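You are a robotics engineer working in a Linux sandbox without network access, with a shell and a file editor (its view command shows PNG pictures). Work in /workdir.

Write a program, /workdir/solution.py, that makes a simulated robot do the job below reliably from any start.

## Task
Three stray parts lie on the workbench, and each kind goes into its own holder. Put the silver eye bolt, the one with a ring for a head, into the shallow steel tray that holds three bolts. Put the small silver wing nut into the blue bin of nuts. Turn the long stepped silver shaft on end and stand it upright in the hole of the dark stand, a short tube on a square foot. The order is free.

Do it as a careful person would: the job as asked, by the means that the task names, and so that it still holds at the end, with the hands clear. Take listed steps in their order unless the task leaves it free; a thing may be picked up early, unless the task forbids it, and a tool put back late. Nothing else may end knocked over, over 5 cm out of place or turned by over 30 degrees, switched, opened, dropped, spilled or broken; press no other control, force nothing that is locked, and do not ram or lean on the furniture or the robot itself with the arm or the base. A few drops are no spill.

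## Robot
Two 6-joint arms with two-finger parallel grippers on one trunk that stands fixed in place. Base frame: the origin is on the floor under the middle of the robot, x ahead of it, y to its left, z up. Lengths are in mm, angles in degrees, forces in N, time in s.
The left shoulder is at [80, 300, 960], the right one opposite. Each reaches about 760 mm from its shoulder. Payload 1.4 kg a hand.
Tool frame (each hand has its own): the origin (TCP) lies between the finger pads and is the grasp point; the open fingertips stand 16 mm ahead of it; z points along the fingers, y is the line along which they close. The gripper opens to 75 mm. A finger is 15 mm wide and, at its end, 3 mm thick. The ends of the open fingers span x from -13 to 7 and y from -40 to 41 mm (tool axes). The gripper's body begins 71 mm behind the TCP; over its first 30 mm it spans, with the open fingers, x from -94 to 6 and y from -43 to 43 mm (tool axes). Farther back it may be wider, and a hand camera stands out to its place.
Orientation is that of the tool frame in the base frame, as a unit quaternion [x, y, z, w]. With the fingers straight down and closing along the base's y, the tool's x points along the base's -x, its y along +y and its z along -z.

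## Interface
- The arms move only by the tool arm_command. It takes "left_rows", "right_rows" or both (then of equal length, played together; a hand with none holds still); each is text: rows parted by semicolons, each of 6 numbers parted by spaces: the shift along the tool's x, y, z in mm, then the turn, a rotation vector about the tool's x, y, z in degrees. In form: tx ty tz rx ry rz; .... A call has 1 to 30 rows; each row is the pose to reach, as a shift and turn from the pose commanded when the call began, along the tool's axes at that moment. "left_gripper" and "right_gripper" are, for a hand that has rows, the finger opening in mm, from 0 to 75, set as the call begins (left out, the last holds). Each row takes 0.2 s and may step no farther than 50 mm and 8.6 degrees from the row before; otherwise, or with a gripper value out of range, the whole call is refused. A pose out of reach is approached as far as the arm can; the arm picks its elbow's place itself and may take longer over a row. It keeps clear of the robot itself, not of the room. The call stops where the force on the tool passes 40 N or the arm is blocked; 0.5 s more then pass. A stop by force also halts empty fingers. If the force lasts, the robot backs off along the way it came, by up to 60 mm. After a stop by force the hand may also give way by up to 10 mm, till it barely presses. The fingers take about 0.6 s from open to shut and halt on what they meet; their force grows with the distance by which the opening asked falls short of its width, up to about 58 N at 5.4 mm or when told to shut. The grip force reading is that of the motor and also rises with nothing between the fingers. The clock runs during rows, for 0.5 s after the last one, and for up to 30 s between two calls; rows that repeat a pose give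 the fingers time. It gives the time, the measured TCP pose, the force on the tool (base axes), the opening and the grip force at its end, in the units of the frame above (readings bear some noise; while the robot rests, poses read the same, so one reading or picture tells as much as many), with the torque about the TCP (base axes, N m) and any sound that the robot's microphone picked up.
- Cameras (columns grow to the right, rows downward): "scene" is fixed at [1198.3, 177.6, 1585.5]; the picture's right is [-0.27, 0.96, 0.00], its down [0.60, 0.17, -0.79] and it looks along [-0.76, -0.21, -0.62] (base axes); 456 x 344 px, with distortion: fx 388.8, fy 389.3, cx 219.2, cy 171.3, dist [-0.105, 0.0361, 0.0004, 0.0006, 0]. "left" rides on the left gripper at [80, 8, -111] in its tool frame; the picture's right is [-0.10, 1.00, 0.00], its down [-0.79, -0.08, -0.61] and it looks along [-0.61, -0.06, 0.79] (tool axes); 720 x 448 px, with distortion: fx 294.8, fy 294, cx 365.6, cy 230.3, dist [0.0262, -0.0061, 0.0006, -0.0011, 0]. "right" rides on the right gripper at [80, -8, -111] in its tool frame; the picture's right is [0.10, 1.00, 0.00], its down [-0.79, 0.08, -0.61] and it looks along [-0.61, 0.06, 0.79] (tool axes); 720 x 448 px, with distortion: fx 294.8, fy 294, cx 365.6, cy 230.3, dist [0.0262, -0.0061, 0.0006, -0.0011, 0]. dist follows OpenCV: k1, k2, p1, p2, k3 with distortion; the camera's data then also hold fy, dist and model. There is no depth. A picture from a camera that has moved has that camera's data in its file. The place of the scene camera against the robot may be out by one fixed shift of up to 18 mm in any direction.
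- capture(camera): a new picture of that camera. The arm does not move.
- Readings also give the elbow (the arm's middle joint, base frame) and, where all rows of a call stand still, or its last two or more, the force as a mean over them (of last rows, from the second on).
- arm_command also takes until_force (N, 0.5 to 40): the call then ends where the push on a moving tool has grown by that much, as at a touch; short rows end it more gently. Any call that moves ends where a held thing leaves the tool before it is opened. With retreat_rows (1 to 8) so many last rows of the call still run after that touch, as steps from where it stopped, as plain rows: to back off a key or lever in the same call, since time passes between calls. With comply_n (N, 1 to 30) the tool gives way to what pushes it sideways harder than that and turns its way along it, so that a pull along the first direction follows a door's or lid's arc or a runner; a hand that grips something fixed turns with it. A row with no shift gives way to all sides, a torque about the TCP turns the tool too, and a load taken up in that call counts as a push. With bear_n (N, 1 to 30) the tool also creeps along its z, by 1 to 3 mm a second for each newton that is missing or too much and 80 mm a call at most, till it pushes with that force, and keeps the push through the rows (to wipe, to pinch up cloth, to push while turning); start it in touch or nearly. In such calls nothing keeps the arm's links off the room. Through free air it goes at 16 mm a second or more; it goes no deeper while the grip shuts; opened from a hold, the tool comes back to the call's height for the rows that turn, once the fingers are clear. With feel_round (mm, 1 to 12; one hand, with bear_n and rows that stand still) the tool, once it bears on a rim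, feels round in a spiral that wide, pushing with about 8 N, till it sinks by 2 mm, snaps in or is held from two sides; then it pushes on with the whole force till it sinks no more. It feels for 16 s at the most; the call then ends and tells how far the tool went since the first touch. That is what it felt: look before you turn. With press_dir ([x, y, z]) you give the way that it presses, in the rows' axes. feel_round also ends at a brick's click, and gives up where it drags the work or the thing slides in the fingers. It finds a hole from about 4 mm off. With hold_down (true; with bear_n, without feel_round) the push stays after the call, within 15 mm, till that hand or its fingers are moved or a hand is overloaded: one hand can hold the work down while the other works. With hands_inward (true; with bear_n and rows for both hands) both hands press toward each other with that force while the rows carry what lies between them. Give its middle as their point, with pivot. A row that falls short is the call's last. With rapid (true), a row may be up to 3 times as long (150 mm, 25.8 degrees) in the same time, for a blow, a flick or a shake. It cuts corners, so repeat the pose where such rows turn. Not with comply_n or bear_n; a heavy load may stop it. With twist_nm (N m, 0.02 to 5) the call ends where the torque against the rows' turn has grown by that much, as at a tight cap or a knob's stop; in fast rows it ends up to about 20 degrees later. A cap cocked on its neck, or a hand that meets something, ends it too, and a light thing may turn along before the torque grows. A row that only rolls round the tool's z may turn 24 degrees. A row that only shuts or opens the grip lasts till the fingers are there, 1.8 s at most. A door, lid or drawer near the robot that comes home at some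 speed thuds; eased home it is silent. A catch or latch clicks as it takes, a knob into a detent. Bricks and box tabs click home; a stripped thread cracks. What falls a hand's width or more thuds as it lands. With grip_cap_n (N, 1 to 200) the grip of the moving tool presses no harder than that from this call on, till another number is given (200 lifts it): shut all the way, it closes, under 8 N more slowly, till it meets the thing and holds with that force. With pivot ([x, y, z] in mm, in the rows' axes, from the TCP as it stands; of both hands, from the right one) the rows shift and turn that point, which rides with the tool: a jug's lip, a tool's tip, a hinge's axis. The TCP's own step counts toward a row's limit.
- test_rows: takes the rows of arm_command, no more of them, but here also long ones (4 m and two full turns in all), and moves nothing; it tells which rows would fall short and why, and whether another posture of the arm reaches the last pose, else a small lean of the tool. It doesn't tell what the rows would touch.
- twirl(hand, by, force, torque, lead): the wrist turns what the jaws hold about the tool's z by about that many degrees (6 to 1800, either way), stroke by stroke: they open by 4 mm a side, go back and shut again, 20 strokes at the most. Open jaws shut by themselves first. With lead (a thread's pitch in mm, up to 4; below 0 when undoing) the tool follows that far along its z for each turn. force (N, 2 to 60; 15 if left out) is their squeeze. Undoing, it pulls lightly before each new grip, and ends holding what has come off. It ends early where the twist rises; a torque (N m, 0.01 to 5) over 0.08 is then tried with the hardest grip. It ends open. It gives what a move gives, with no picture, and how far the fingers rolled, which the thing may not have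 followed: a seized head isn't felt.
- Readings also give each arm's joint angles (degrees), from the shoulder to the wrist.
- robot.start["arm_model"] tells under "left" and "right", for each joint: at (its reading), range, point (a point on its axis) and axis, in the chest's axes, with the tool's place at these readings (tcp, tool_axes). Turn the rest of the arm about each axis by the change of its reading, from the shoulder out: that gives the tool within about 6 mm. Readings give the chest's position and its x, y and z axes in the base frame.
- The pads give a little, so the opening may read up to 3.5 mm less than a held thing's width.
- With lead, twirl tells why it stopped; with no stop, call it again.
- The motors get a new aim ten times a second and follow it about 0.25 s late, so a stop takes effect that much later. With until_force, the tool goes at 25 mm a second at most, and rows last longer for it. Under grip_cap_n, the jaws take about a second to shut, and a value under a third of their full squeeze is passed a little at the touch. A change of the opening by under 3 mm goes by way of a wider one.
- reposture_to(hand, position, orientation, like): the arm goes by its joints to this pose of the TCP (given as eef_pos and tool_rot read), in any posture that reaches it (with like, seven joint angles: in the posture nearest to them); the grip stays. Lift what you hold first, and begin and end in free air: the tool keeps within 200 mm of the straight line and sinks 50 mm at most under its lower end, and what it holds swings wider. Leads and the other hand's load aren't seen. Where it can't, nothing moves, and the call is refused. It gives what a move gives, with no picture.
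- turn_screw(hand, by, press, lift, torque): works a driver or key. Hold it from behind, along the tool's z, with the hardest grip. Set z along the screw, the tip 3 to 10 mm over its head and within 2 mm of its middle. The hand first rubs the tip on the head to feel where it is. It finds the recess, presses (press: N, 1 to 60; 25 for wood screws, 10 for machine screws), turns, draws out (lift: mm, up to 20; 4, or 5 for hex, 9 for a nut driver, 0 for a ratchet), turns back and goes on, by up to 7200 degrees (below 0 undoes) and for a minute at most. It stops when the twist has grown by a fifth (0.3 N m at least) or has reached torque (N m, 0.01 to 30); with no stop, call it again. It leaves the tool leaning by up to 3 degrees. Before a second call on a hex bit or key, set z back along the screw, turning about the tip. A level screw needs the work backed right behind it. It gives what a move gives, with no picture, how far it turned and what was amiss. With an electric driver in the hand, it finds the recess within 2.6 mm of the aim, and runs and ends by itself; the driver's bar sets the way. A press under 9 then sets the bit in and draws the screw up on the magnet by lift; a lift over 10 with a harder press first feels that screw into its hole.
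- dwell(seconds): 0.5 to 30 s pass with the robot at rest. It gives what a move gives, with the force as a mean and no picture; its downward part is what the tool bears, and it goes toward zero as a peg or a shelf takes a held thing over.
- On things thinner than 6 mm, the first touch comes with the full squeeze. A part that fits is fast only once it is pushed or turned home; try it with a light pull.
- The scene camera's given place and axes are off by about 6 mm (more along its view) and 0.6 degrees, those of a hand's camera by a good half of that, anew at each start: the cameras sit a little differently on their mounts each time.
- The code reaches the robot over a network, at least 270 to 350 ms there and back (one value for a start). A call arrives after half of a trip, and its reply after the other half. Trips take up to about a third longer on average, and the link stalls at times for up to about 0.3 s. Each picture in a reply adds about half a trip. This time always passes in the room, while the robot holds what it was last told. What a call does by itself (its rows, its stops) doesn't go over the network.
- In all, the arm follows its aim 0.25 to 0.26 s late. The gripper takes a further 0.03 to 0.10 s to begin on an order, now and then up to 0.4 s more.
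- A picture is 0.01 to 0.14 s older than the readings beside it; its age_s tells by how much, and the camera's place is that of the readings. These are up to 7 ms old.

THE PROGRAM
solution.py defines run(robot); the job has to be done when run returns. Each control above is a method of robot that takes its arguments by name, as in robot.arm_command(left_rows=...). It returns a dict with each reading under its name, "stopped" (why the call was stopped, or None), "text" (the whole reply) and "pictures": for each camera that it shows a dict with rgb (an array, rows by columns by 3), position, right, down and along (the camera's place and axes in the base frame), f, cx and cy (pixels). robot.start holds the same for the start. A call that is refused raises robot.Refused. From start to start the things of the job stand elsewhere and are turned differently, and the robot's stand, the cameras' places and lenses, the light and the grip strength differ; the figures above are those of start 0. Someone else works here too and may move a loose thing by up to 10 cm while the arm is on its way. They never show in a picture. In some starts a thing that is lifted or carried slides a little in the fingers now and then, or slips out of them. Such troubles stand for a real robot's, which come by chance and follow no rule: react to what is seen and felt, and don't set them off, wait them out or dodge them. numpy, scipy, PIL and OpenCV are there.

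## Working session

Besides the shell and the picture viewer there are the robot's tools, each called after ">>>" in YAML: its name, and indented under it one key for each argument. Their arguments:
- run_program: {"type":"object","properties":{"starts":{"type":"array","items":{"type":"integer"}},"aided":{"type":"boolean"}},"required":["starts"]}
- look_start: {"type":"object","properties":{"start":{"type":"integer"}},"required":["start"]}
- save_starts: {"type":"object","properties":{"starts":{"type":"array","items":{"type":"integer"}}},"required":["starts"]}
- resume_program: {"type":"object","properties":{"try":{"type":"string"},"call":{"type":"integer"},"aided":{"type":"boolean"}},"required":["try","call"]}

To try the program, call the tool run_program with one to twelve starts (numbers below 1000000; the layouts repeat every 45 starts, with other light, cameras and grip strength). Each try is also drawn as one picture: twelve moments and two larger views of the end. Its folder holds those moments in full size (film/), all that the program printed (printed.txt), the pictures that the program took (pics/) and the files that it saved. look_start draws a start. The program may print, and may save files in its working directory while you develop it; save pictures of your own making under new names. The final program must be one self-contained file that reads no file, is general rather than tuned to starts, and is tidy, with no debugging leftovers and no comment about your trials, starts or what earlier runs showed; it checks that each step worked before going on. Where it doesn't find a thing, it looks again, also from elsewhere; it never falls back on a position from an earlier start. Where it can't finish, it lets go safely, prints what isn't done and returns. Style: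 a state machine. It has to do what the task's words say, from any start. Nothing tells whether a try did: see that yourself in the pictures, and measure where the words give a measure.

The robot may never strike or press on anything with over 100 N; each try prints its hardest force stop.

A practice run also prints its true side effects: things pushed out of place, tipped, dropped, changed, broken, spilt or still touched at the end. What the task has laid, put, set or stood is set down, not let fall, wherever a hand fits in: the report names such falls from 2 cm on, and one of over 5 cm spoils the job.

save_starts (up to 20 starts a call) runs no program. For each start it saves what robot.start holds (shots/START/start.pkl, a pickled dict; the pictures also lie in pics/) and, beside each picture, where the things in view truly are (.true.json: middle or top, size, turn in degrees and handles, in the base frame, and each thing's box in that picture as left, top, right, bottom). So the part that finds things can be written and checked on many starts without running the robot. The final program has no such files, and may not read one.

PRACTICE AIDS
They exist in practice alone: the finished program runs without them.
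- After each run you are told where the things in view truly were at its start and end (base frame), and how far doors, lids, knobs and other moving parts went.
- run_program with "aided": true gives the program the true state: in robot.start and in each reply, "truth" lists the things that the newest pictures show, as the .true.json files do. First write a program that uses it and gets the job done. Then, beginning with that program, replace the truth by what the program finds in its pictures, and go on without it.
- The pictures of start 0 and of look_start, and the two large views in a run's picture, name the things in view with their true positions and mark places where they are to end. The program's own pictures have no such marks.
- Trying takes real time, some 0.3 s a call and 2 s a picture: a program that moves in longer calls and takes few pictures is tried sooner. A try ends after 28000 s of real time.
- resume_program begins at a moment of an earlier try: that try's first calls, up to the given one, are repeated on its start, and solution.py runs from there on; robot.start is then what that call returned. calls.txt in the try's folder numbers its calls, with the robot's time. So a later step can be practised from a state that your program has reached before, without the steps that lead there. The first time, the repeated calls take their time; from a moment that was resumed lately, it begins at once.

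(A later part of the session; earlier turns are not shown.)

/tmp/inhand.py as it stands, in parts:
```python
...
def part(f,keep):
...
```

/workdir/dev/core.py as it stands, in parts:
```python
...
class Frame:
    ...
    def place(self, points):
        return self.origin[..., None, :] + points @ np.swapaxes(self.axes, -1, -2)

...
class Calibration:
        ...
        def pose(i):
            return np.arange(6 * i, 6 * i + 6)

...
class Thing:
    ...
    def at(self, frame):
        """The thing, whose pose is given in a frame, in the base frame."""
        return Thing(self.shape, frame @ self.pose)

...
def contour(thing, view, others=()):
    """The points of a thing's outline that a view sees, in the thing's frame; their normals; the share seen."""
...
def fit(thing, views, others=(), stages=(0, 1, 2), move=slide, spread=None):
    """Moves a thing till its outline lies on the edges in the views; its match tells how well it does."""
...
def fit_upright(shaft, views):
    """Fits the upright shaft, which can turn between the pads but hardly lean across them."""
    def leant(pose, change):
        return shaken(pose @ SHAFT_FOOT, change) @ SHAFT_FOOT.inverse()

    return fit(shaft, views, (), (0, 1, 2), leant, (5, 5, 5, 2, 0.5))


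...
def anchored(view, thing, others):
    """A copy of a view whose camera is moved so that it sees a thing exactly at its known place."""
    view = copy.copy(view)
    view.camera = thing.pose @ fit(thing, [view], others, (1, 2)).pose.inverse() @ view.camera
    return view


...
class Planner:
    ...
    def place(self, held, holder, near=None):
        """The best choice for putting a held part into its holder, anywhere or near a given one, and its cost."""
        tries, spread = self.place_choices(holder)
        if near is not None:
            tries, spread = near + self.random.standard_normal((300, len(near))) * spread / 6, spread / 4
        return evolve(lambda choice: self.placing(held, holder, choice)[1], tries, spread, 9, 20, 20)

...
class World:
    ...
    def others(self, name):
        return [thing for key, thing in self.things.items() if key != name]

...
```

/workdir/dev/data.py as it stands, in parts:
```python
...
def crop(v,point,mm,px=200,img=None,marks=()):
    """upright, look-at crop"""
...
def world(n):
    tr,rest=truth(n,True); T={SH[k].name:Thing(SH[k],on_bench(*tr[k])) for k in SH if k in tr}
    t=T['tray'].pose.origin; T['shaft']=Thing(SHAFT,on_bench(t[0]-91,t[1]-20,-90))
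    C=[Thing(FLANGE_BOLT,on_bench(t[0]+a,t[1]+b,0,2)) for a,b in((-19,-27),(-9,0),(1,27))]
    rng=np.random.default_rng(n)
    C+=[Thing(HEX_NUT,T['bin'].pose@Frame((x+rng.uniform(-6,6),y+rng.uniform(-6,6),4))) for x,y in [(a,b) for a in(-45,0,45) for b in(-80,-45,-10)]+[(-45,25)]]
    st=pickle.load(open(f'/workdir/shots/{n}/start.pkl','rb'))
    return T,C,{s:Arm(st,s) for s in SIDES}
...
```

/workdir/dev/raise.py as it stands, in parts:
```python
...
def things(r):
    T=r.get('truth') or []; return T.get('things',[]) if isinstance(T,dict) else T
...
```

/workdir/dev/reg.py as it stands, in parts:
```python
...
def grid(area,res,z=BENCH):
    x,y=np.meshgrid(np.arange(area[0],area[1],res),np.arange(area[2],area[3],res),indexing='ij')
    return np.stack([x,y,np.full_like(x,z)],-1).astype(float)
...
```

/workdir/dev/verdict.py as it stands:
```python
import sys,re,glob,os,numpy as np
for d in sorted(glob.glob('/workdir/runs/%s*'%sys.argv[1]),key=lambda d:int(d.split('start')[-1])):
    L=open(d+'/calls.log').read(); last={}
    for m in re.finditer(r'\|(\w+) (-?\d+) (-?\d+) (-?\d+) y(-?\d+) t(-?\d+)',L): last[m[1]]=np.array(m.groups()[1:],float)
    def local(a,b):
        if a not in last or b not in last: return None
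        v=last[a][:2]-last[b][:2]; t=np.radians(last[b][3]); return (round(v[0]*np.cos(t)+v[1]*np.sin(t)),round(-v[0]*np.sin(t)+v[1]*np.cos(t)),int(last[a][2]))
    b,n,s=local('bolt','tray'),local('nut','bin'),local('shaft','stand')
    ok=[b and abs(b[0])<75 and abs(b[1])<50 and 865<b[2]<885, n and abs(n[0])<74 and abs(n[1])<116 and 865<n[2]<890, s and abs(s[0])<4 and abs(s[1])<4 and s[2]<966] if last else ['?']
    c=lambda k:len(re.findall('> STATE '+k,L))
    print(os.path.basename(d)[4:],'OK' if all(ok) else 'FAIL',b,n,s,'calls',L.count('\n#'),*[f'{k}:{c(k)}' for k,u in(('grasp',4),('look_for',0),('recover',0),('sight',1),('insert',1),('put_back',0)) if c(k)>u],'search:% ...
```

```bash
cd /workdir; for r in 027 028 029 031 032; do echo "$r $(ls -d runs/${r}_* | wc -l) starts; lost:" $(for d in runs/${r}_*; do n=$(grep -c "^#.*held thing left" $d/calls.log); [ $n -gt 0 ] && echo "${d:14}x$n"; done); done; for s in 96 99; do W=140 dev/lg 032_start$s | grep -E "STATE (lift|recover|look_for)|^> (direct|shift|width)|held thing left|\|bolt" | grep -v "^ " | head -34; done
```

```text
027 8 starts; lost:
028 12 starts; lost: 71x1
029 12 starts; lost: 74x1
031 3 starts; lost:
032 12 starts; lost: 96x2 99x2
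#1 l n 5 pos [357.6, 297.0, 988.8] w 74.9 0.1 |bolt 519 22 864 y-166 t0 |tray 620 250 874 y0 t0 |nut 610 74 870 y-139 t0 |bin 599 -153 922 y
> direct left [21.9 181.7 19.4 0. 0. 40.1 6.5 66.6 9.3 -21.4 -2.2] 1.58
#31 l n 5 {'g': 0.0} pos [495.3, 14.8, 879.5] w 6.2 52.0 |bolt 519 23 864 y-165 t0
> width 6.20
> STATE lift eye bolt
#32 l n 9 pos [520.6, 11.4, 937.4] w 0.0 40.2 |bolt 526 12 864 y-168 t0
> STATE recover eye bolt
#33 p pos [519.7, 11.3, 936.4] w 0.0 39.9 stopped (left hand): the held thing left the tool; the commanded pose is now the measured one
<run_path>.Stopped: stopped (left hand): the held thing left the tool; the commanded pose is now the measured one
> STATE recover eye bolt
> STATE look_for eye bolt
> direct left [20.1 172.1 18.5 0. 0. 39.7 6.4 66.9 4.8 -23.1 -6.4] 1.64
#51 l n 5 {'g': 0.0} pos [502.8, 6.9, 881.5] w 6.5 51.7 |bolt 526 10 864 y-176 t2
> width 6.50
> STATE lift eye bolt
#52 l n 9 pos [522.1, 5.9, 926.5] w 0.0 39.6 stopped in row 9 (left hand): the held thing left the tool; the commanded pose is now the measu
<run_path>.Stopped: stopped in row 9 (left hand): the held thing left the tool; the commanded pose is now the measured one
> STATE recover eye bolt
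> STATE look_for eye bolt
> direct left [24.3 174. 20.7 0. 0. 40.2 6.7 66.5 10.9 -20.7 -5.7] 1.59
#63 l n 19 {'g': 75.0} cpu 18.7 pos [500.1, 7.8, 943.7] w 74.6 0.0 |bolt 597 -3 864 y-170 t0
#64 capture left |bolt 620 -7 864 y-169 t0
> direct left [19.4 154.8 49.3 0. 0. 39.8 6.7 66.9 38.5 -29. 0.2] 4.99
#80 l n 5 {'g': 0.0} pos [593.4, -9.6, 880.6] w 6.4 52.0 |bolt 624 -12 864 y168 t0 |bin 596 -163 922 y-51 t0
> width 6.40
> STATE lift eye bolt
#81 l n 17 pos [540.4, 1.7, 926.9] w 6.4 51.9 |bolt 570 -2 909 y167 t2
#82 l n 18 cpu 2.2 pos [641.1, 228.3, 945.1] w 6.4 52.0 |bolt 658 250 926 y-119 t26
#85 l n 3 cpu 1.8 pos [643.3, 228.7, 946.1] w 6.4 51.9 |bolt 659 254 926 y-118 t21
#86 l n 5 pos [639.6, 227.7, 909.0] w 6.4 52.2 |bolt 655 253 888 y-118 t20
#87 l n 3 pos [642.5, 227.3, 907.2] w 6.4 51.9 |bolt 658 253 887 y-118 t20
#88 l n 2 pos [640.1, 228.2, 901.7] w 6.4 52.4 |bolt 655 254 881 y-118 t20
#89 l n 2 pos [642.9, 227.1, 910.2] w 6.4 52.0 |bolt 659 253 890 y-118 t21
#90 l n 2 pos [643.6, 226.9, 909.5] w 6.4 51.7 |bolt 659 252 890 y-119 t21
#1 l n 5 pos [356.7, 298.2, 989.7] w 74.8 0.1 |bolt 629 10 864 y-84 t0 |tray 670 150 874 y0 t0 |nut 555 -58 870 y-59 t0 |bin 648 -285 922 y-
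> direct left [9.1 31.2 45.9 0. 0. 37.8 -5.2 58.2 50.2 -33.2 -13.2] 6.33
#31 l n 5 {'g': 0.0} pos [630.3, 7.6, 876.6] w 6.3 55.9 |bolt 630 6 864 y-51 t2
> width 6.30
> STATE lift eye bolt
#32 l n 10 pos [657.1, 4.1, 917.8] w 0.0 43.1 stopped in row 10 (left hand): the held thing left the tool; the commanded pose is now the mea
<run_path>.Stopped: stopped in row 10 (left hand): the held thing left the tool; the commanded pose is now the measured one
> STATE recover eye bolt
> STATE look_for eye bolt
> direct left [6.5 24.3 47.7 0. 0. 38.3 -7.1 65.1 44.7 -39. 13.9] 6.40
> STATE look_for eye bolt
> direct left [6.5 18.5 47.9 0. 0. 38.5 -6.7 58.7 55.3 -34.8 13.4] 6.22
#71 l n 5 {'g': 0.0} pos [647.7, -3.9, 875.7] w 6.4 56.6 |bolt 644 -6 864 y-34 t1 |stand 726 -23 884 y-58 t0
> width 6.40
> STATE lift eye bolt
#72 l n 9 pos [624.9, 10.5, 920.9] w 0.0 42.7 stopped in row 9 (left hand): the held thing left the tool; the commanded pose is now the meas
<run_path>.Stopped: stopped in row 9 (left hand): the held thing left the tool; the commanded pose is now the measured one
> STATE recover eye bolt
> STATE look_for eye bolt
> direct left [9.4 8.4 45.5 0. 0. 51.5 8. -82.3 37.3 36.7 -16.3] 6.12
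#86 l n 5 pos [620.7, 7.0, 906.7] w 39.9 0.0 |bolt 576 -18 864 y-52 t0
> width 0.00
> STATE look_for eye bolt
> direct left [14.1 12.7 37.8 0. 0. 38. -6.7 56.6 49.2 -32.7 -12. ] 3.88
#110 l n 5 {'g': 0.0} pos [583.4, -27.0, 876.4] w 6.2 56.1 |bolt 574 -22 864 y-40 t0
> width 6.20
> STATE lift eye bolt
#111 l n 10 pos [610.8, -25.9, 918.3] w 6.2 56.5 |bolt 601 -24 904 y-40 t9
#112 l n 23 pos [706.0, 154.2, 939.8] w 6.2 56.1 |bolt 709 143 934 y62 t38
#115 l n 2 pos [704.9, 155.6, 935.3] w 6.2 56.4 |bolt 708 144 929 y62 t37
#116 l n 5 pos [704.6, 155.7, 913.0] w 6.2 55.9 |bolt 708 145 907 y62 t36
#117 l n 3 pos [705.8, 157.8, 896.8] w 6.2 56.1 |bolt 708 147 891 y61 t35
#119 l n 4 pos [705.8, 157.8, 885.9] w 6.2 55.5 |bolt 708 147 880 y61 t34
#120 l n 5 {'g': 10.2} pos [706.5, 157.6, 884.3] w 10.3 0.1 |bolt 711 147 868 y63 t0
```

>>> run_program:
  starts: [43,88,102,103,104,105,106,108,109,110,111,112]
  aided: true

```text
start 43: the program ran to its end; ended at 673 s after 306 calls; force stops 0; side effects: none; picture: runs/034_start43/film.png
truly, at the start (base frame, mm): eye bolt middle [570.0, 60.0, 864.0], turned 0.0 degrees; bolt tray middle [670.0, 200.0, 874.0], turned 0.0 degrees; wing nut middle [679.0, 57.0, 870.0], turned 169.0 degrees; parts bin middle [623.0, -101.0, 922.0], turned 88.0 degrees; layshaft middle [579.0, 180.0, 876.0], turned -94.0 degrees; shaft stand middle [776.0, 66.0, 884.0], turned 105.0 degrees; nut middle [581.0, -144.0, 868.0], turned -64.0 degrees; nut middle [611.0, -143.0, 868.0], turned -133.0 degrees; flange bolt middle [661.0, 200.0, 872.0], turned 0.0 degrees; flange bolt middle [651.0, 173.0, 872.0], turned 0.0 degrees; flange bolt middle [671.0, 227.0, 872.0], turned 0.0 degrees; nut middle [656.0, -143.0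, 868.0], turned 157.0 degrees; nut middle [681.0, -143.0, 868.0], turned 88.0 degrees; synchro ring middle [835.0, 280.0, 864.0], turned -90.0 degrees; right workbench drawer middle [787.0, -149.0, 735.0], slid to 0.0 (shut 0.0, open 565.0)
truly, at the end (base frame, mm): eye bolt middle [717.0, 193.0, 868.0], turned 64.0 degrees; bolt tray middle [670.0, 200.0, 874.0], turned 0.0 degrees; parts bin middle [623.0, -105.0, 922.0], turned 90.0 degrees; layshaft middle [777.0, 65.0, 963.0], turned -13.0 degrees; shaft stand middle [776.0, 66.0, 884.0], turned 105.0 degrees; nut middle [582.0, -148.0, 868.0], turned -63.0 degrees; nut middle [612.0, -147.0, 868.0], turned -132.0 degrees; flange bolt middle [671.0, 227.0, 872.0], turned 0.0 degrees; flange bolt middle [661.0, 200.0, 872.0], turned 0.0 degrees; flange bolt middle [651.0, 173.0, 872.0], turned 0.0 degrees; nut middle [658.0, -146.0, 868.0], turned 159.0 degrees; nut middle [682.0, -145.0, 868.0], turned 90.0 degrees
truly, parts that move: right workbench drawer slides from 0 (shut) to 565 (open) mm: 0 at the start, 0 to 0 on the way, 0 at the end; ball bearing inner race turns from 0 (shut) to 360 (open) degrees: -0 at the start, -0 to -0 on the way, -0 at the end
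All three parts are in their holders.

start 88: the program ran to its end; ended at 941 s after 520 calls; force stops 0; side effects: none; picture: runs/034_start88/film.png
truly, at the start (base frame, mm): eye bolt middle [570.0, 60.0, 864.0], turned 0.0 degrees; bolt tray middle [670.0, 200.0, 874.0], turned 0.0 degrees; wing nut middle [679.0, 57.0, 870.0], turned 169.0 degrees; parts bin middle [623.0, -101.0, 922.0], turned 88.0 degrees; layshaft middle [579.0, 180.0, 876.0], turned -94.0 degrees; shaft stand middle [776.0, 66.0, 884.0], turned 105.0 degrees; flange bolt middle [661.0, 200.0, 872.0], turned 0.0 degrees; flange bolt middle [671.0, 227.0, 872.0], turned 0.0 degrees; flange bolt middle [651.0, 173.0, 872.0], turned 0.0 degrees; synchro ring middle [835.0, 280.0, 864.0], turned -90.0 degrees; right workbench drawer middle [787.0, -149.0, 735.0], slid to 0.0 (shut 0.0, open 565.0)
truly, at the end (base frame, mm): eye bolt middle [713.0, 197.0, 868.0], turned 61.0 degrees; bolt tray middle [670.0, 200.0, 874.0], turned 0.0 degrees; parts bin middle [624.0, -103.0, 922.0], turned 89.0 degrees; layshaft middle [777.0, 65.0, 963.0], turned -18.0 degrees; shaft stand middle [776.0, 66.0, 884.0], turned 105.0 degrees; flange bolt middle [671.0, 232.0, 871.0], turned -4.0 degrees; flange bolt middle [661.0, 205.0, 871.0], turned -5.0 degrees; flange bolt middle [651.0, 173.0, 872.0], turned 0.0 degrees
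truly, parts that move: right workbench drawer slides from 0 (shut) to 565 (open) mm: 0 at the start, 0 to 0 on the way, 0 at the end; ball bearing inner race turns from 0 (shut) to 360 (open) degrees: -0 at the start, -0 to -0 on the way, -0 at the end; dowel pin slides from 0 (shut) to 10 (open) mm: 0 at the start, 0 to 0 on the way, 0 at the end
All three parts are in their holders.

start 102: the program ran to its end; ended at 404 s after 179 calls; force stops 0; side effects: none; picture: runs/034_start102/film.png
truly, at the start (base frame, mm): eye bolt middle [519.0, 87.0, 864.0], turned 178.0 degrees; bolt tray middle [620.0, 250.0, 874.0], turned 0.0 degrees; wing nut middle [508.0, 46.0, 870.0], turned 12.0 degrees; parts bin middle [600.0, -124.0, 922.0], turned -99.0 degrees; layshaft middle [529.0, 230.0, 876.0], turned -94.0 degrees; shaft stand middle [744.0, 100.0, 884.0], turned 26.0 degrees; nut middle [536.0, -150.0, 868.0], turned -53.0 degrees; flange bolt middle [601.0, 223.0, 872.0], turned 0.0 degrees; flange bolt middle [611.0, 250.0, 872.0], turned 0.0 degrees; flange bolt middle [621.0, 277.0, 872.0], turned 0.0 degrees; nut middle [561.0, -155.0, 868.0], turned 16.0 degrees; nut middle [529.0, -117.0, 868.0], turned -76.0 degrees; nut middle [603.0, -164.0, 868.0], turned 85.0 degrees; nut middle [576.0, -125.0, 868.0], turned -7.0 degrees; nut middle [603.0, -129.0, 868.0], turned 62.0 degrees; nut middle [548.0, -75.0, 868.0], turned -99.0 degrees
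truly, at the end (base frame, mm): eye bolt middle [657.0, 252.0, 868.0], turned -117.0 degrees; bolt tray middle [620.0, 250.0, 874.0], turned 0.0 degrees; parts bin middle [600.0, -124.0, 922.0], turned -99.0 degrees; layshaft middle [745.0, 99.0, 963.0], turned -17.0 degrees; shaft stand middle [744.0, 100.0, 884.0], turned 26.0 degrees; flange bolt middle [611.0, 250.0, 872.0], turned 0.0 degrees; flange bolt middle [601.0, 223.0, 872.0], turned 0.0 degrees; flange bolt middle [621.0, 277.0, 872.0], turned 0.0 degrees; nut middle [536.0, -150.0, 868.0], turned -53.0 degrees; nut middle [561.0, -155.0, 868.0], turned 16.0 degrees; nut middle [529.0, -117.0, 868.0], turned -76.0 degrees; nut middle [603.0, -164.0, 868.0], turned 85.0 degrees; nut middle [576.0, -125.0, 868.0], turned -7.0 degrees; nut middle [603.0, -129.0, 868.0], turned 62.0 degrees; nut middle [548.0, -75.0, 868.0], turned -99.0 degrees; nut middle [573.0, -78.0, 868.0], turned -30.0 degrees
truly, parts that move: dowel pin slides from 0 (shut) to 10 (open) mm: 0 at the start, 0 to 0 on the way, 0 at the end; ball bearing inner race turns from 0 (shut) to 360 (open) degrees: -0 at the start, -0 to -0 on the way, -0 at the end; right workbench drawer slides from 0 (shut) to 565 (open) mm: 0 at the start, 0 to 0 on the way, 0 at the end
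All three parts are in their holders.

start 103: the program ran to its end; ended at 482 s after 198 calls; force stops 0; side effects: none; picture: runs/034_start103/film.png
truly, at the start (base frame, mm): eye bolt middle [606.0, 8.0, 864.0], turned -17.0 degrees; bolt tray middle [620.0, 250.0, 874.0], turned 0.0 degrees; wing nut middle [590.0, 94.0, 870.0], turned -13.0 degrees; parts bin middle [628.0, -168.0, 922.0], turned -72.0 degrees; layshaft middle [529.0, 230.0, 876.0], turned -94.0 degrees; shaft stand middle [666.0, 106.0, 884.0], turned 90.0 degrees; flange bolt middle [601.0, 223.0, 872.0], turned 0.0 degrees; flange bolt middle [611.0, 250.0, 872.0], turned 0.0 degrees; flange bolt middle [621.0, 277.0, 872.0], turned 0.0 degrees; synchro ring middle [785.0, 330.0, 864.0], turned -90.0 degrees; idler gear middle [790.0, 230.0, 874.0], turned -90.0 degrees; right workbench drawer middle [737.0, -99.0, 735.0], slid to 0.0 (shut 0.0, open 565.0); round pump cover middle [798.0, 440.0, 867.0], turned -90.0 degrees
truly, at the end (base frame, mm): eye bolt middle [662.0, 245.0, 868.0], turned 61.0 degrees; bolt tray middle [620.0, 250.0, 874.0], turned 0.0 degrees; wing nut middle [701.0, -156.0, 874.0], turned 2.0 degrees; parts bin middle [628.0, -168.0, 922.0], turned -72.0 degrees; layshaft middle [664.0, 106.0, 963.0], turned -18.0 degrees; shaft stand middle [666.0, 106.0, 884.0], turned 90.0 degrees; flange bolt middle [601.0, 229.0, 871.0], turned -4.0 degrees; flange bolt middle [611.0, 250.0, 872.0], turned 0.0 degrees; flange bolt middle [621.0, 277.0, 872.0], turned 0.0 degrees; nut middle [608.0, -214.0, 868.0], turned 43.0 degrees; nut middle [607.0, -180.0, 868.0], turned 20.0 degrees; nut middle [582.0, -139.0, 868.0], turned -3.0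 degrees; nut middle [649.0, -202.0, 868.0], turned 112.0 degrees; nut middle [633.0, -172.0, 868.0], turned 89.0 degrees; nut middle [625.0, -124.0, 868.0], turned 66.0 degrees; nut middle [654.0, -114.0, 868.0], turned 135.0 degrees
truly, parts that move: right workbench drawer slides from 0 (shut) to 565 (open) mm: 0 at the start, 0 to 0 on the way, 0 at the end; ball bearing inner race turns from 0 (shut) to 360 (open) degrees: -0 at the start, -0 to -0 on the way, -0 at the end
All three parts are in their holders.

start 104: the program ran to its end; ended at 388 s after 180 calls; force stops 0; side effects: none; picture: runs/034_start104/film.png
truly, at the start (base frame, mm): eye bolt middle [558.0, 41.0, 864.0], turned 169.0 degrees; bolt tray middle [620.0, 200.0, 874.0], turned 0.0 degrees; wing nut middle [590.0, -19.0, 870.0], turned -98.0 degrees; parts bin middle [649.0, -219.0, 922.0], turned -37.0 degrees; layshaft middle [529.0, 180.0, 876.0], turned -94.0 degrees; shaft stand middle [769.0, 29.0, 884.0], turned -58.0 degrees; flange bolt middle [621.0, 227.0, 872.0], turned 0.0 degrees; flange bolt middle [611.0, 200.0, 872.0], turned 0.0 degrees; flange bolt middle [601.0, 173.0, 872.0], turned 0.0 degrees; nut middle [638.0, -241.0, 868.0], turned 55.0 degrees; nut middle [655.0, -219.0, 868.0], turned 124.0 degrees; nut middle [685.0, -235.0, 868.0], turned 147.0 degrees; synchro ring middle [785.0, 280.0, 864.0], turned -90.0 degrees; right workbench drawer middle [737.0, -149.0, 735.0], slid to 0.0 (shut 0.0, open 565.0); round pump cover middle [798.0, 390.0, 867.0], turned -90.0 degrees; idler gear middle [790.0, 180.0, 874.0], turned -90.0 degrees
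truly, at the end (base frame, mm): eye bolt middle [655.0, 196.0, 868.0], turned -119.0 degrees; bolt tray middle [620.0, 200.0, 874.0], turned 0.0 degrees; parts bin middle [649.0, -219.0, 922.0], turned -37.0 degrees; layshaft middle [768.0, 28.0, 963.0], turned -22.0 degrees; shaft stand middle [768.0, 29.0, 884.0], turned -58.0 degrees; flange bolt middle [621.0, 227.0, 872.0], turned 0.0 degrees; flange bolt middle [611.0, 200.0, 872.0], turned 0.0 degrees; flange bolt middle [601.0, 173.0, 872.0], turned 0.0 degrees; nut middle [642.0, -288.0, 868.0], turned 9.0 degrees; nut middle [638.0, -241.0, 868.0], turned 55.0 degrees; nut middle [658.0, -268.0, 868.0], turned 78.0 degrees; nut middle [655.0, -219.0, 868.0], turned 124.0 degrees; nut middle [685.0, -235.0, 868.0], turned 147.0 degrees
truly, parts that move: right workbench drawer slides from 0 (shut) to 565 (open) mm: 0 at the start, 0 to 0 on the way, 0 at the end; ball bearing inner race turns from 0 (shut) to 360 (open) degrees: -0 at the start, -0 to -0 on the way, -0 at the end; dowel pin slides from 0 (shut) to 10 (open) mm: 0 at the start, 0 to 0 on the way, 0 at the end
All three parts are in their holders.

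start 105: the program ran to its end; ended at 574 s after 271 calls; force stops 0; side effects: none; picture: runs/034_start105/film.png
truly, at the start (base frame, mm): eye bolt middle [595.0, -93.0, 864.0], turned -90.0 degrees; bolt tray middle [620.0, 150.0, 874.0], turned 0.0 degrees; wing nut middle [578.0, 46.0, 870.0], turned 41.0 degrees; parts bin middle [580.0, -300.0, 922.0], turned 119.0 degrees; layshaft middle [529.0, 130.0, 876.0], turned -94.0 degrees; shaft stand middle [708.0, 1.0, 884.0], turned -159.0 degrees; flange bolt middle [621.0, 177.0, 872.0], turned 0.0 degrees; flange bolt middle [611.0, 150.0, 872.0], turned 0.0 degrees; flange bolt middle [601.0, 123.0, 872.0], turned 0.0 degrees; synchro ring middle [785.0, 230.0, 864.0], turned -90.0 degrees; round pump cover middle [798.0, 340.0, 867.0], turned -90.0 degrees; thrust washer middle [778.0, 453.0, 862.0], turned -90.0 degrees; idler gear middle [790.0, 130.0, 874.0], turned -90.0 degrees
truly, at the end (base frame, mm): eye bolt middle [676.0, 145.0, 868.0], turned 70.0 degrees; bolt tray middle [622.0, 151.0, 874.0], turned 0.0 degrees; wing nut middle [674.0, -278.0, 874.0], turned -18.0 degrees; parts bin middle [580.0, -300.0, 922.0], turned 119.0 degrees; layshaft middle [709.0, 1.0, 963.0], turned -23.0 degrees; shaft stand middle [708.0, 1.0, 884.0], turned -159.0 degrees; nut middle [599.0, -284.0, 868.0], turned -149.0 degrees; nut middle [591.0, -251.0, 868.0], turned -126.0 degrees; nut middle [630.0, -320.0, 868.0], turned -172.0 degrees; nut middle [614.0, -240.0, 868.0], turned 165.0 degrees; nut middle [640.0, -262.0, 868.0], turned 142.0 degrees; nut middle [651.0, -307.0, 868.0], turned 119.0 degrees; flange bolt middle [623.0, 183.0, 871.0], turned -4.0 degrees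; flange bolt middle [613.0, 156.0, 871.0], turned -5.0 degrees; flange bolt middle [603.0, 129.0, 871.0], turned -5.0 degrees
truly, parts that move: dowel pin slides from 0 (shut) to 10 (open) mm: 0 at the start, 0 to 0 on the way, 0 at the end; right workbench drawer slides from 0 (shut) to 565 (open) mm: 0 at the start, 0 to 0 on the way, 0 at the end; ball bearing inner race turns from 0 (shut) to 360 (open) degrees: -0 at the start, -0 to -0 on the way, -0 at the end
All three parts are in their holders.

start 106: the program ran to its end; ended at 436 s after 197 calls; force stops 0; side effects: none; picture: runs/034_start106/film.png
truly, at the start (base frame, mm): eye bolt middle [589.0, -45.0, 864.0], turned -105.0 degrees; bolt tray middle [670.0, 200.0, 874.0], turned 0.0 degrees; wing nut middle [647.0, 19.0, 870.0], turned -5.0 degrees; parts bin middle [647.0, -255.0, 922.0], turned 75.0 degrees; layshaft middle [579.0, 180.0, 876.0], turned -94.0 degrees; shaft stand middle [750.0, 75.0, 884.0], turned -69.0 degrees; nut middle [596.0, -286.0, 868.0], turned -78.0 degrees; nut middle [625.0, -293.0, 868.0], turned -147.0 degrees; nut middle [645.0, -249.0, 868.0], turned -124.0 degrees; nut middle [669.0, -304.0, 868.0], turned 144.0 degrees; flange bolt middle [661.0, 200.0, 872.0], turned 0.0 degrees; flange bolt middle [671.0, 227.0, 872.0], turned 0.0 degrees; nut middle [671.0, -257.0, 868.0], turned 167.0 degrees; flange bolt middle [651.0, 173.0, 872.0], turned 0.0 degrees; nut middle [693.0, -309.0, 868.0], turned 75.0 degrees; nut middle [717.0, -269.0, 868.0], turned 98.0 degrees
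truly, at the end (base frame, mm): eye bolt middle [716.0, 197.0, 868.0], turned 63.0 degrees; bolt tray middle [671.0, 200.0, 874.0], turned 0.0 degrees; wing nut middle [743.0, -248.0, 874.0], turned -9.0 degrees; parts bin middle [647.0, -255.0, 922.0], turned 75.0 degrees; layshaft middle [751.0, 76.0, 963.0], turned -15.0 degrees; shaft stand middle [750.0, 75.0, 884.0], turned -69.0 degrees; nut middle [596.0, -286.0, 868.0], turned -78.0 degrees; nut middle [625.0, -293.0, 868.0], turned -147.0 degrees; nut middle [645.0, -249.0, 868.0], turned -124.0 degrees; flange bolt middle [671.0, 232.0, 871.0], turned -4.0 degrees; flange bolt middle [661.0, 205.0, 871.0], turned -4.0 degrees; nut middle [669.0, -304.0, 868.0], turned 144.0 degrees; flange bolt middle [651.0, 178.0, 871.0], turned -4.0 degrees; nut middle [671.0, -256.0, 868.0], turned 167.0 degrees; nut middle [693.0, -309.0, 868.0], turned 75.0 degrees; nut middle [717.0, -269.0, 868.0], turned 98.0 degrees
truly, parts that move: ball bearing inner race turns from 0 (shut) to 360 (open) degrees: -0 at the start, -0 to -0 on the way, -0 at the end
All three parts are in their holders.

start 108: the program ran to its end; ended at 581 s after 263 calls; force stops 0; side effects: none; picture: runs/034_start108/film.png
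truly, at the start (base frame, mm): eye bolt middle [608.0, 29.0, 864.0], turned -44.0 degrees; bolt tray middle [620.0, 200.0, 874.0], turned 0.0 degrees; wing nut middle [614.0, 104.0, 870.0], turned 101.0 degrees; parts bin middle [594.0, -153.0, 922.0], turned 99.0 degrees; layshaft middle [529.0, 180.0, 876.0], turned -94.0 degrees; shaft stand middle [763.0, 78.0, 884.0], turned -111.0 degrees; flange bolt middle [621.0, 227.0, 872.0], turned 0.0 degrees; flange bolt middle [611.0, 200.0, 872.0], turned 0.0 degrees; flange bolt middle [601.0, 173.0, 872.0], turned 0.0 degrees; nut middle [590.0, -149.0, 868.0], turned -100.0 degrees; nut middle [578.0, -116.0, 868.0], turned -77.0 degrees; nut middle [617.0, -144.0, 868.0], turned -169.0 degrees; nut middle [621.0, -111.0, 868.0], turned -146.0 degrees; synchro ring middle [785.0, 280.0, 864.0], turned -90.0 degrees; nut middle [647.0, -108.0, 868.0], turned 145.0 degrees; nut middle [663.0, -137.0, 868.0], turned 122.0 degrees
truly, at the end (base frame, mm): eye bolt middle [659.0, 202.0, 868.0], turned 60.0 degrees; bolt tray middle [618.0, 206.0, 874.0], turned -4.0 degrees; wing nut middle [691.0, -166.0, 875.0], turned 136.0 degrees; parts bin middle [594.0, -153.0, 922.0], turned 99.0 degrees; layshaft middle [762.0, 79.0, 963.0], turned -17.0 degrees; shaft stand middle [761.0, 79.0, 884.0], turned -111.0 degrees; nut middle [663.0, -137.0, 868.0], turned 122.0 degrees; nut middle [647.0, -108.0, 868.0], turned 145.0 degrees
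truly, parts that move: right workbench drawer slides from 0 (shut) to 565 (open) mm: 0 at the start, 0 to 0 on the way, 0 at the end; dowel pin slides from 0 (shut) to 10 (open) mm: 0 at the start, 0 to 0 on the way, 0 at the end; ball bearing inner race turns from 0 (shut) to 360 (open) degrees: -0 at the start, -0 to -0 on the way, -0 at the end; parts scale tare button slides from 0 (shut) to 2 (open) mm: -0 at the start, -0 to -0 on the way, -0 at the end; bronze bush slides from 0 (shut) to 22 (open) mm: 0 at the start, 0 to 0 on the way, 0 at the end
All three parts are in their holders.

start 109: the program ran to its end; ended at 451 s after 205 calls; force stops 0; side effects: none; picture: runs/034_start109/film.png
truly, at the start (base frame, mm): eye bolt middle [594.0, 120.0, 864.0], turned -73.0 degrees; bolt tray middle [620.0, 250.0, 874.0], turned 0.0 degrees; wing nut middle [662.0, 37.0, 870.0], turned 19.0 degrees; parts bin middle [621.0, -214.0, 922.0], turned 116.0 degrees; layshaft middle [529.0, 230.0, 876.0], turned -94.0 degrees; shaft stand middle [760.0, -27.0, 884.0], turned 167.0 degrees; nut middle [604.0, -272.0, 868.0], turned -37.0 degrees; flange bolt middle [601.0, 223.0, 872.0], turned 0.0 degrees; flange bolt middle [611.0, 250.0, 872.0], turned 0.0 degrees; flange bolt middle [621.0, 277.0, 872.0], turned 0.0 degrees; nut middle [615.0, -211.0, 868.0], turned -83.0 degrees; nut middle [630.0, -257.0, 868.0], turned -106.0 degrees; nut middle [640.0, -199.0, 868.0], turned -152.0 degrees; nut middle [634.0, -166.0, 868.0], turned -129.0 degrees; nut middle [670.0, -236.0, 868.0], turned -175.0 degrees; synchro ring middle [785.0, 330.0, 864.0], turned -90.0 degrees
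truly, at the end (base frame, mm): eye bolt middle [669.0, 251.0, 868.0], turned 65.0 degrees; bolt tray middle [621.0, 250.0, 874.0], turned 0.0 degrees; parts bin middle [621.0, -214.0, 922.0], turned 116.0 degrees; layshaft middle [760.0, -27.0, 963.0], turned -12.0 degrees; shaft stand middle [759.0, -27.0, 884.0], turned 167.0 degrees; nut middle [604.0, -272.0, 868.0], turned -37.0 degrees; flange bolt middle [612.0, 256.0, 871.0], turned -4.0 degrees; flange bolt middle [602.0, 228.0, 871.0], turned -4.0 degrees; flange bolt middle [622.0, 283.0, 871.0], turned -4.0 degrees; nut middle [630.0, -257.0, 868.0], turned -106.0 degrees; nut middle [615.0, -211.0, 868.0], turned -83.0 degrees; nut middle [640.0, -199.0, 868.0], turned -152.0 degrees; nut middle [634.0, -166.0, 868.0], turned -129.0 degrees; nut middle [670.0, -236.0, 868.0], turned -175.0 degrees; nut middle [658.0, -155.0, 868.0], turned 162.0 degrees; nut middle [692.0, -224.0, 868.0], turned 116.0 degrees
truly, parts that move: right workbench drawer slides from 0 (shut) to 565 (open) mm: 0 at the start, 0 to 0 on the way, 0 at the end; ball bearing inner race turns from 0 (shut) to 360 (open) degrees: -0 at the start, -0 to -0 on the way, -0 at the end
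All three parts are in their holders.

start 110: the program ran to its end; ended at 418 s after 185 calls; force stops 0; side effects: none; picture: runs/034_start110/film.png
truly, at the start (base frame, mm): eye bolt middle [520.0, 110.0, 864.0], turned 0.0 degrees; bolt tray middle [620.0, 250.0, 874.0], turned 0.0 degrees; wing nut middle [524.0, 10.0, 870.0], turned 179.0 degrees; parts bin middle [603.0, -206.0, 922.0], turned 137.0 degrees; layshaft middle [529.0, 230.0, 876.0], turned -94.0 degrees; shaft stand middle [655.0, 87.0, 884.0], turned -93.0 degrees; flange bolt middle [601.0, 223.0, 872.0], turned 0.0 degrees; flange bolt middle [611.0, 250.0, 872.0], turned 0.0 degrees; flange bolt middle [621.0, 277.0, 872.0], turned 0.0 degrees; nut middle [568.0, -186.0, 868.0], turned -39.0 degrees; nut middle [606.0, -266.0, 868.0], turned -16.0 degrees; nut middle [597.0, -205.0, 868.0], turned -62.0 degrees; nut middle [626.0, -243.0, 868.0], turned -85.0 degrees; nut middle [599.0, -156.0, 868.0], turned -108.0 degrees; nut middle [616.0, -185.0, 868.0], turned -131.0 degrees; nut middle [657.0, -209.0, 868.0], turned -154.0 degrees
truly, at the end (base frame, mm): eye bolt middle [666.0, 251.0, 868.0], turned 64.0 degrees; bolt tray middle [620.0, 250.0, 874.0], turned 0.0 degrees; wing nut middle [569.0, -279.0, 874.0], turned -126.0 degrees; parts bin middle [603.0, -206.0, 922.0], turned 137.0 degrees; layshaft middle [653.0, 87.0, 963.0], turned -20.0 degrees; shaft stand middle [653.0, 87.0, 884.0], turned -92.0 degrees; flange bolt middle [611.0, 250.0, 872.0], turned 0.0 degrees; flange bolt middle [601.0, 223.0, 872.0], turned 0.0 degrees; flange bolt middle [621.0, 277.0, 872.0], turned 0.0 degrees; nut middle [606.0, -266.0, 868.0], turned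 -16.0 degrees; nut middle [568.0, -186.0, 868.0], turned -39.0 degrees; nut middle [597.0, -205.0, 868.0], turned -62.0 degrees; nut middle [626.0, -243.0, 868.0], turned -85.0 degrees; nut middle [616.0, -185.0, 868.0], turned -131.0 degrees; nut middle [599.0, -156.0, 868.0], turned -108.0 degrees; nut middle [657.0, -209.0, 868.0], turned -154.0 degrees
truly, parts that move: dowel pin slides from 0 (shut) to 10 (open) mm: 0 at the start, 0 to 0 on the way, 0 at the end; right workbench drawer slides from 0 (shut) to 565 (open) mm: 0 at the start, 0 to 0 on the way, 0 at the end; ball bearing inner race turns from 0 (shut) to 360 (open) degrees: -0 at the start, -0 to -0 on the way, -0 at the end
All three parts are in their holders.

start 111: the program ran to its end; ended at 518 s after 226 calls; force stops 0; side effects: none; picture: runs/034_start111/film.png
truly, at the start (base frame, mm): eye bolt middle [520.0, 60.0, 864.0], turned 0.0 degrees; bolt tray middle [620.0, 200.0, 874.0], turned 0.0 degrees; wing nut middle [617.0, 72.0, 870.0], turned -82.0 degrees; parts bin middle [588.0, -254.0, 922.0], turned -104.0 degrees; layshaft middle [529.0, 180.0, 876.0], turned -94.0 degrees; shaft stand middle [787.0, 75.0, 884.0], turned -86.0 degrees; nut middle [522.0, -275.0, 868.0], turned -58.0 degrees; nut middle [518.0, -241.0, 868.0], turned -81.0 degrees; flange bolt middle [621.0, 227.0, 872.0], turned 0.0 degrees; flange bolt middle [611.0, 200.0, 872.0], turned 0.0 degrees; flange bolt middle [601.0, 173.0, 872.0], turned 0.0 degrees; nut middle [546.0, -282.0, 868.0], turned 11.0 degrees; nut middle [541.0, -201.0, 868.0], turned -104.0 degrees; nut middle [564.0, -253.0, 868.0], turned -12.0 degrees; nut middle [565.0, -205.0, 868.0],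 turned -35.0 degrees; nut middle [588.0, -294.0, 868.0], turned 80.0 degrees
truly, at the end (base frame, mm): eye bolt middle [662.0, 203.0, 868.0], turned 64.0 degrees; bolt tray middle [620.0, 200.0, 874.0], turned 0.0 degrees; wing nut middle [668.0, -254.0, 874.0], turned 179.0 degrees; parts bin middle [588.0, -254.0, 922.0], turned -104.0 degrees; layshaft middle [788.0, 76.0, 963.0], turned -16.0 degrees; shaft stand middle [787.0, 75.0, 884.0], turned -86.0 degrees; nut middle [522.0, -275.0, 868.0], turned -58.0 degrees; nut middle [518.0, -241.0, 868.0], turned -81.0 degrees; nut middle [546.0, -282.0, 868.0], turned 11.0 degrees; nut middle [564.0, -253.0, 868.0], turned -12.0 degrees; nut middle [541.0, -201.0, 868.0], turned -104.0 degrees; nut middle [588.0, -294.0, 868.0], turned 80.0 degrees; nut middle [590.0, -260.0, 868.0], turned 57.0 degrees; nut middle [565.0, -205.0, 868.0], turned -35.0 degrees; flange bolt middle [621.0, 227.0, 872.0], turned 0.0 degrees; nut middle [609.0, -215.0, 868.0], turned 34.0 degrees
truly, parts that move: ball bearing inner race turns from 0 (shut) to 360 (open) degrees: -0 at the start, -0 to -0 on the way, -0 at the end
All three parts are in their holders.

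start 112: the program ran to its end; ended at 606 s after 295 calls; force stops 0; side effects: none; picture: runs/034_start112/film.png
truly, at the start (base frame, mm): eye bolt middle [590.0, 64.0, 864.0], turned -16.0 degrees; bolt tray middle [670.0, 250.0, 874.0], turned 0.0 degrees; wing nut middle [690.0, 60.0, 870.0], turned -17.0 degrees; parts bin middle [669.0, -104.0, 922.0], turned -76.0 degrees; layshaft middle [579.0, 230.0, 876.0], turned -94.0 degrees; shaft stand middle [718.0, 140.0, 884.0], turned -82.0 degrees; flange bolt middle [651.0, 223.0, 872.0], turned 0.0 degrees; flange bolt middle [661.0, 250.0, 872.0], turned 0.0 degrees; nut middle [601.0, -125.0, 868.0], turned -53.0 degrees; flange bolt middle [671.0, 277.0, 872.0], turned 0.0 degrees; nut middle [602.0, -79.0, 868.0], turned -76.0 degrees; nut middle [647.0, -114.0, 868.0], turned 16.0 degrees; nut middle [626.0, -72.0, 868.0], turned -7.0 degrees; nut middle [674.0, -108.0, 868.0], turned 85.0 degrees; nut middle [670.0, -60.0, 868.0], turned 62.0 degrees; nut middle [699.0, -52.0, 868.0], turned 131.0 degrees
truly, at the end (base frame, mm): eye bolt middle [714.0, 250.0, 868.0], turned 64.0 degrees; bolt tray middle [670.0, 250.0, 874.0], turned 0.0 degrees; parts bin middle [670.0, -105.0, 922.0], turned -76.0 degrees; layshaft middle [716.0, 140.0, 963.0], turned -13.0 degrees; shaft stand middle [718.0, 140.0, 884.0], turned -82.0 degrees; flange bolt middle [651.0, 228.0, 871.0], turned -4.0 degrees; flange bolt middle [661.0, 255.0, 871.0], turned -4.0 degrees; flange bolt middle [671.0, 277.0, 872.0], turned 0.0 degrees; nut middle [602.0, -126.0, 868.0], turned -53.0 degrees; nut middle [603.0, -80.0, 868.0], turned -76.0 degrees; nut middle [648.0, -115.0, 868.0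], turned 16.0 degrees; nut middle [626.0, -73.0, 868.0], turned -7.0 degrees; nut middle [688.0, -140.0, 868.0], turned 108.0 degrees; nut middle [674.0, -109.0, 868.0], turned 85.0 degrees; nut middle [670.0, -61.0, 868.0], turned 62.0 degrees
truly, parts that move: ball bearing inner race turns from 0 (shut) to 360 (open) degrees: -0 at the start, -0 to -0 on the way, -0 at the end
All three parts are in their holders.
```

```bash
cd /workdir; python dev/verdict.py 034; for r in runs/034_start*; do echo "${r:5:12} $(dev/lg ${r:5} | grep -E '^> (in hand|enter|tremble|STATE (stand|sight|put_back))' | sed -E 's/^> //; s/STATE stand shaft/OK/; s/STATE //; s/ shaft//; s/enter /e/; s/tremble /t/' | tr '\n' ' ')"; done; dev/py dev/inserr.py 034 | cut -c5-160 | grep -E "start(88|43|105|112)"
```

```text
start43 OK (47, -7, 868) (-6, 60, 874) (-1, -1, 963) calls 306 grasp:6 insert:2 search:1 drops ['15', '10']  
start88 OK (43, -3, 868) (-26, -85, 874) (-1, -1, 963) calls 520 grasp:6 sight:3 insert:6 search:0 drops ['6', '3']  
start102 OK (37, 2, 868) (-11, 79, 874) (0, -1, 963) calls 179 search:1 drops ['10', '2']  
start103 OK (42, -5, 868) (11, 73, 874) (0, 2, 963) calls 198 grasp:5 search:1 drops ['4', '4']  
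start104 OK (35, -4, 868) (27, 67, 874) (1, -1, 963) calls 180 search:0 drops ['9', '5']  
start105 OK (54, -6, 868) (-26, -93, 874) (-1, 0, 963) calls 271 sight:2 insert:3 search:0 drops ['4', '1']  
start106 OK (45, -3, 868) (32, -91, 874) (-1, 1, 963) calls 197 search:0 drops ['6', '3']  
start108 OK (41, -1, 868) (-28, -94, 875) (0, 1, 963) calls 263 grasp:6 look_for:1 search:2 drops ['7', '5']  
start109 OK (48, 1, 868) (-22, -89, 874) (-1, 0, 963) calls 205 grasp:5 search:0 drops ['6', '4']  
start110 OK (46, 1, 868) (-25, 77, 874) (0, 0, 963) calls 185 search:0 drops ['8', '1']  
start111 OK (42, 3, 868) (-19, 78, 874) (-1, 1, 963) calls 226 search:1 drops ['8', '6']  
start112 OK (44, 0, 868) (52, -60, 875) (0, -2, 963) calls 295 grasp:5 insert:2 search:0 drops ['7', '7']  
034_start102 in hand 0.37 sight e[-2.1 -0.7 26.5] OK 
034_start103 in hand 0.42 sight e[-2.6 0.6 30.3] OK 
034_start104 in hand 0.27 sight e[-2.1 0.2 36. ] t[-4.3 0.8 32.6] OK 
034_start105 in hand 0.31 sight e[0.7 0.2 35.3] t[5.6 -0.9 36.1] e[5.3 -0.8 35.3] t[5. -0. 36.1] e[-1. 0.6 43.1] t[-2.9 2.6 36.7] e[-3. 2.8 35.7] t[-3.9 0.7 36.5] sight e[-2.4 1.8 39.3] t[-2.1 1.4 29.5] OK 
034_start106 in hand 0.31 sight e[-1.8 0.6 30.3] OK 
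034_start108 in hand 0.32 sight e[-0.9 1.1 35.5] t[-3.2 0.8 35.1] e[-3. 1.4 34.5] t[-4.9 2.3 27.1] OK 
034_start109 in hand 0.38 sight e[-1.5 1.8 21.8] OK 
034_start110 in hand 0.39 sight e[-2.4 0.2 33.8] t[-4.4 1.4 19.8] OK 
034_start111 in hand 0.42 sight e[-2.8 0.8 23.8] OK 
034_start112 in hand 0.28 sight e[2.9 -1.3 38.7] t[7.1 -1.5 38.7] e[6.8 -1.1 37.6] t[6.5 -1.2 37.7] e[-1.2 0.2 31.1] OK 
034_start43 in hand 0.35 sight e[-3.9 1. 38. ] t[-3.3 0.7 38.8] e[-3.5 1.2 38.3] t[-3.4 0.4 37.5] e[-1.1 1.4 33.2] t[-3.8 1.5 20. ] OK 
034_start88 in hand 0.36 sight e[-2.4 0.4 38.3] t[-2.7 2.2 37.9] e[-3.3 1.6 38.6] t[-3.7 -0.5 38.7] e[-0.8 -1. 37.2] t[3.3 -1. 37.3] e[3.2 -0.9 36.9] t[3.3 -1.5 36. ] sight e[1.3 -0.4 36.2] t[0.1 0.9 36.3] e[-0.1 0.9 36.3] t[-0.2 0. 35.9] e[-0.6 0.3 36.8] t[0.3 0.1 37.5] e[0.9 1.2 36.9] t[0.2 -0.3 36.7] sight e[-1.2 1.9 39.2] t[1.6 3.1 40.3] e[1.3 2.5 39.6] t[0.9 2.4 39.7] e[-3. -0.8 35.5] t[-3.1 0.1 33.3] e[-2.8 2.2 32.2] OK 
start105 156 l est [ -0.2   0.7 150.7] true [ -2.  -5. 149.] err [1.8 5.7 1.7] tilt 1 est [ 0.6 -0.1] foot [0.8 0.4] align
start105 201 l est [ -0.4  -0.6 151.2] true [ -1.  -6. 155.] err [ 0.6  5.4 -3.8] tilt 0 est [0.2 0. ] foot [ 0.  -0.5] sight
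start105 240 l est [ -1.    0.1 151.4] true [  0.   1. 151.] err [-1.  -0.9  0.4] tilt 0 est [0.1 0.1] foot [-0.9  0.4] stand
start112 214 l est [  2.   -0.5 153.8] true [  2.   0. 154.] err [ 0.  -0.5 -0.2] tilt 1 est [-0.8  0.6] foot [0.6 0.5] align
start112 273 l est [ -1.4  -0.3 149.9] true [ -1.  -1. 150.] err [-0.4  0.7 -0.1] tilt 0 est [ 1.  -0.4] foot [ 0.3 -0.9] stand
start43 234 l est [ -1.2  -0.9 151.7] true [ -1.  -1. 155.] err [-0.2  0.1 -3.3] tilt 0 est [0.2 0.8] foot [-1.   0.4] align
start43 275 l est [ -0.5   0.3 152.1] true [  0.   0. 153.] err [-0.5  0.3 -0.9] tilt 1 est [ 0.9 -0.2] foot [1. 0.] stand
start88 220 l est [ -1.5  -0.3 150.2] true [ -2.  -1. 152.] err [ 0.5  0.7 -1.8] tilt 1 est [0.3 0.5] foot [-1.   0.6] align
start88 277 l est [ -1.1   0.8 151.3] true [ -1.  -3. 153.] err [-0.1  3.8 -1.7] tilt 3 est [0.8 0.3] foot [0.2 1.3] sight
start88 344 l est [  0.3  -0.2 151.1] true [  0.  -3. 153.] err [ 0.3  2.8 -1.9] tilt 3 est [ 0.7 -0.2] foot [ 1.5 -0.5] align
start88 377 l est [ -0.6   1.  152.7] true [ -1.  -3. 153.] err [ 0.4  4.  -0.3] tilt 3 est [ 0.3 -0.3] foot [-0.1  0.5] sight
start88 450 l est [  0.2   1.7 151.1] true [  0.   2. 152.] err [ 0.2 -0.3 -0.9] tilt 0 est [0.  0.5] foot [0.2 2.6] align
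start88 486 l est [  0.   -0.1 149.2] true [  0.   0. 150.] err [ 0.  -0.1 -0.8] tilt 1 est [ 0.2 -0.2] foot [ 0.3 -0.4] stand
```

```bash
cd /workdir; cat > dev/sideview.py <<'E'
from inhand import *
ims=[]
for a in sys.argv[1:]:
    run,n=a.split('@'); j=part(f'/workdir/runs/{run}/ck/{n}_insert.pkl',3)
    st=j.world.things['stand']; sh_=j.hand.held.at(j.hand.tool)
    for v in j.world.views[-3:]:
        a=anchored(v,st,j.world.others('stand'))
        c=st.pose.origin+(0,0,100)
        m=[(st.pose.place(contour(st,a)[0]),(0,255,0)),(sh_.pose.place(contour(sh_,a)[0]),(0,0,255))]
        ims.append(crop(a,c,250,480,marks=m)); print(a.camera.origin-st.pose.origin, v.camera.origin-a.camera.origin, round(fit(st,[a],(),(2,)).match,2), round(fit_upright(sh_,[a]).match,2))
grid(ims,3)
E
dev/py dev/sideview.py 034_start105@156 034_start88@377
```

```text
[ -42.7 -240.3  186.8] [ 0.6 -0.7  0. ] 0.37 0.34
[-221.7  -27.8  157. ] [-0.2  0.4  0. ] 0.37 0.32
[-568.6  354.7  860.7] [ 0. -0.  0.] 0.0 0.35
[-296.6 -117.1  177.5] [1.3 0.4 0. ] 0.38 0.29
[ -22.3 -259.7  253.1] [-3.2  0.1  0. ] 0.35 0.26
[-201.1  541.9  787.5] [-2.7  1.9  0. ] 0.36 0.27
```

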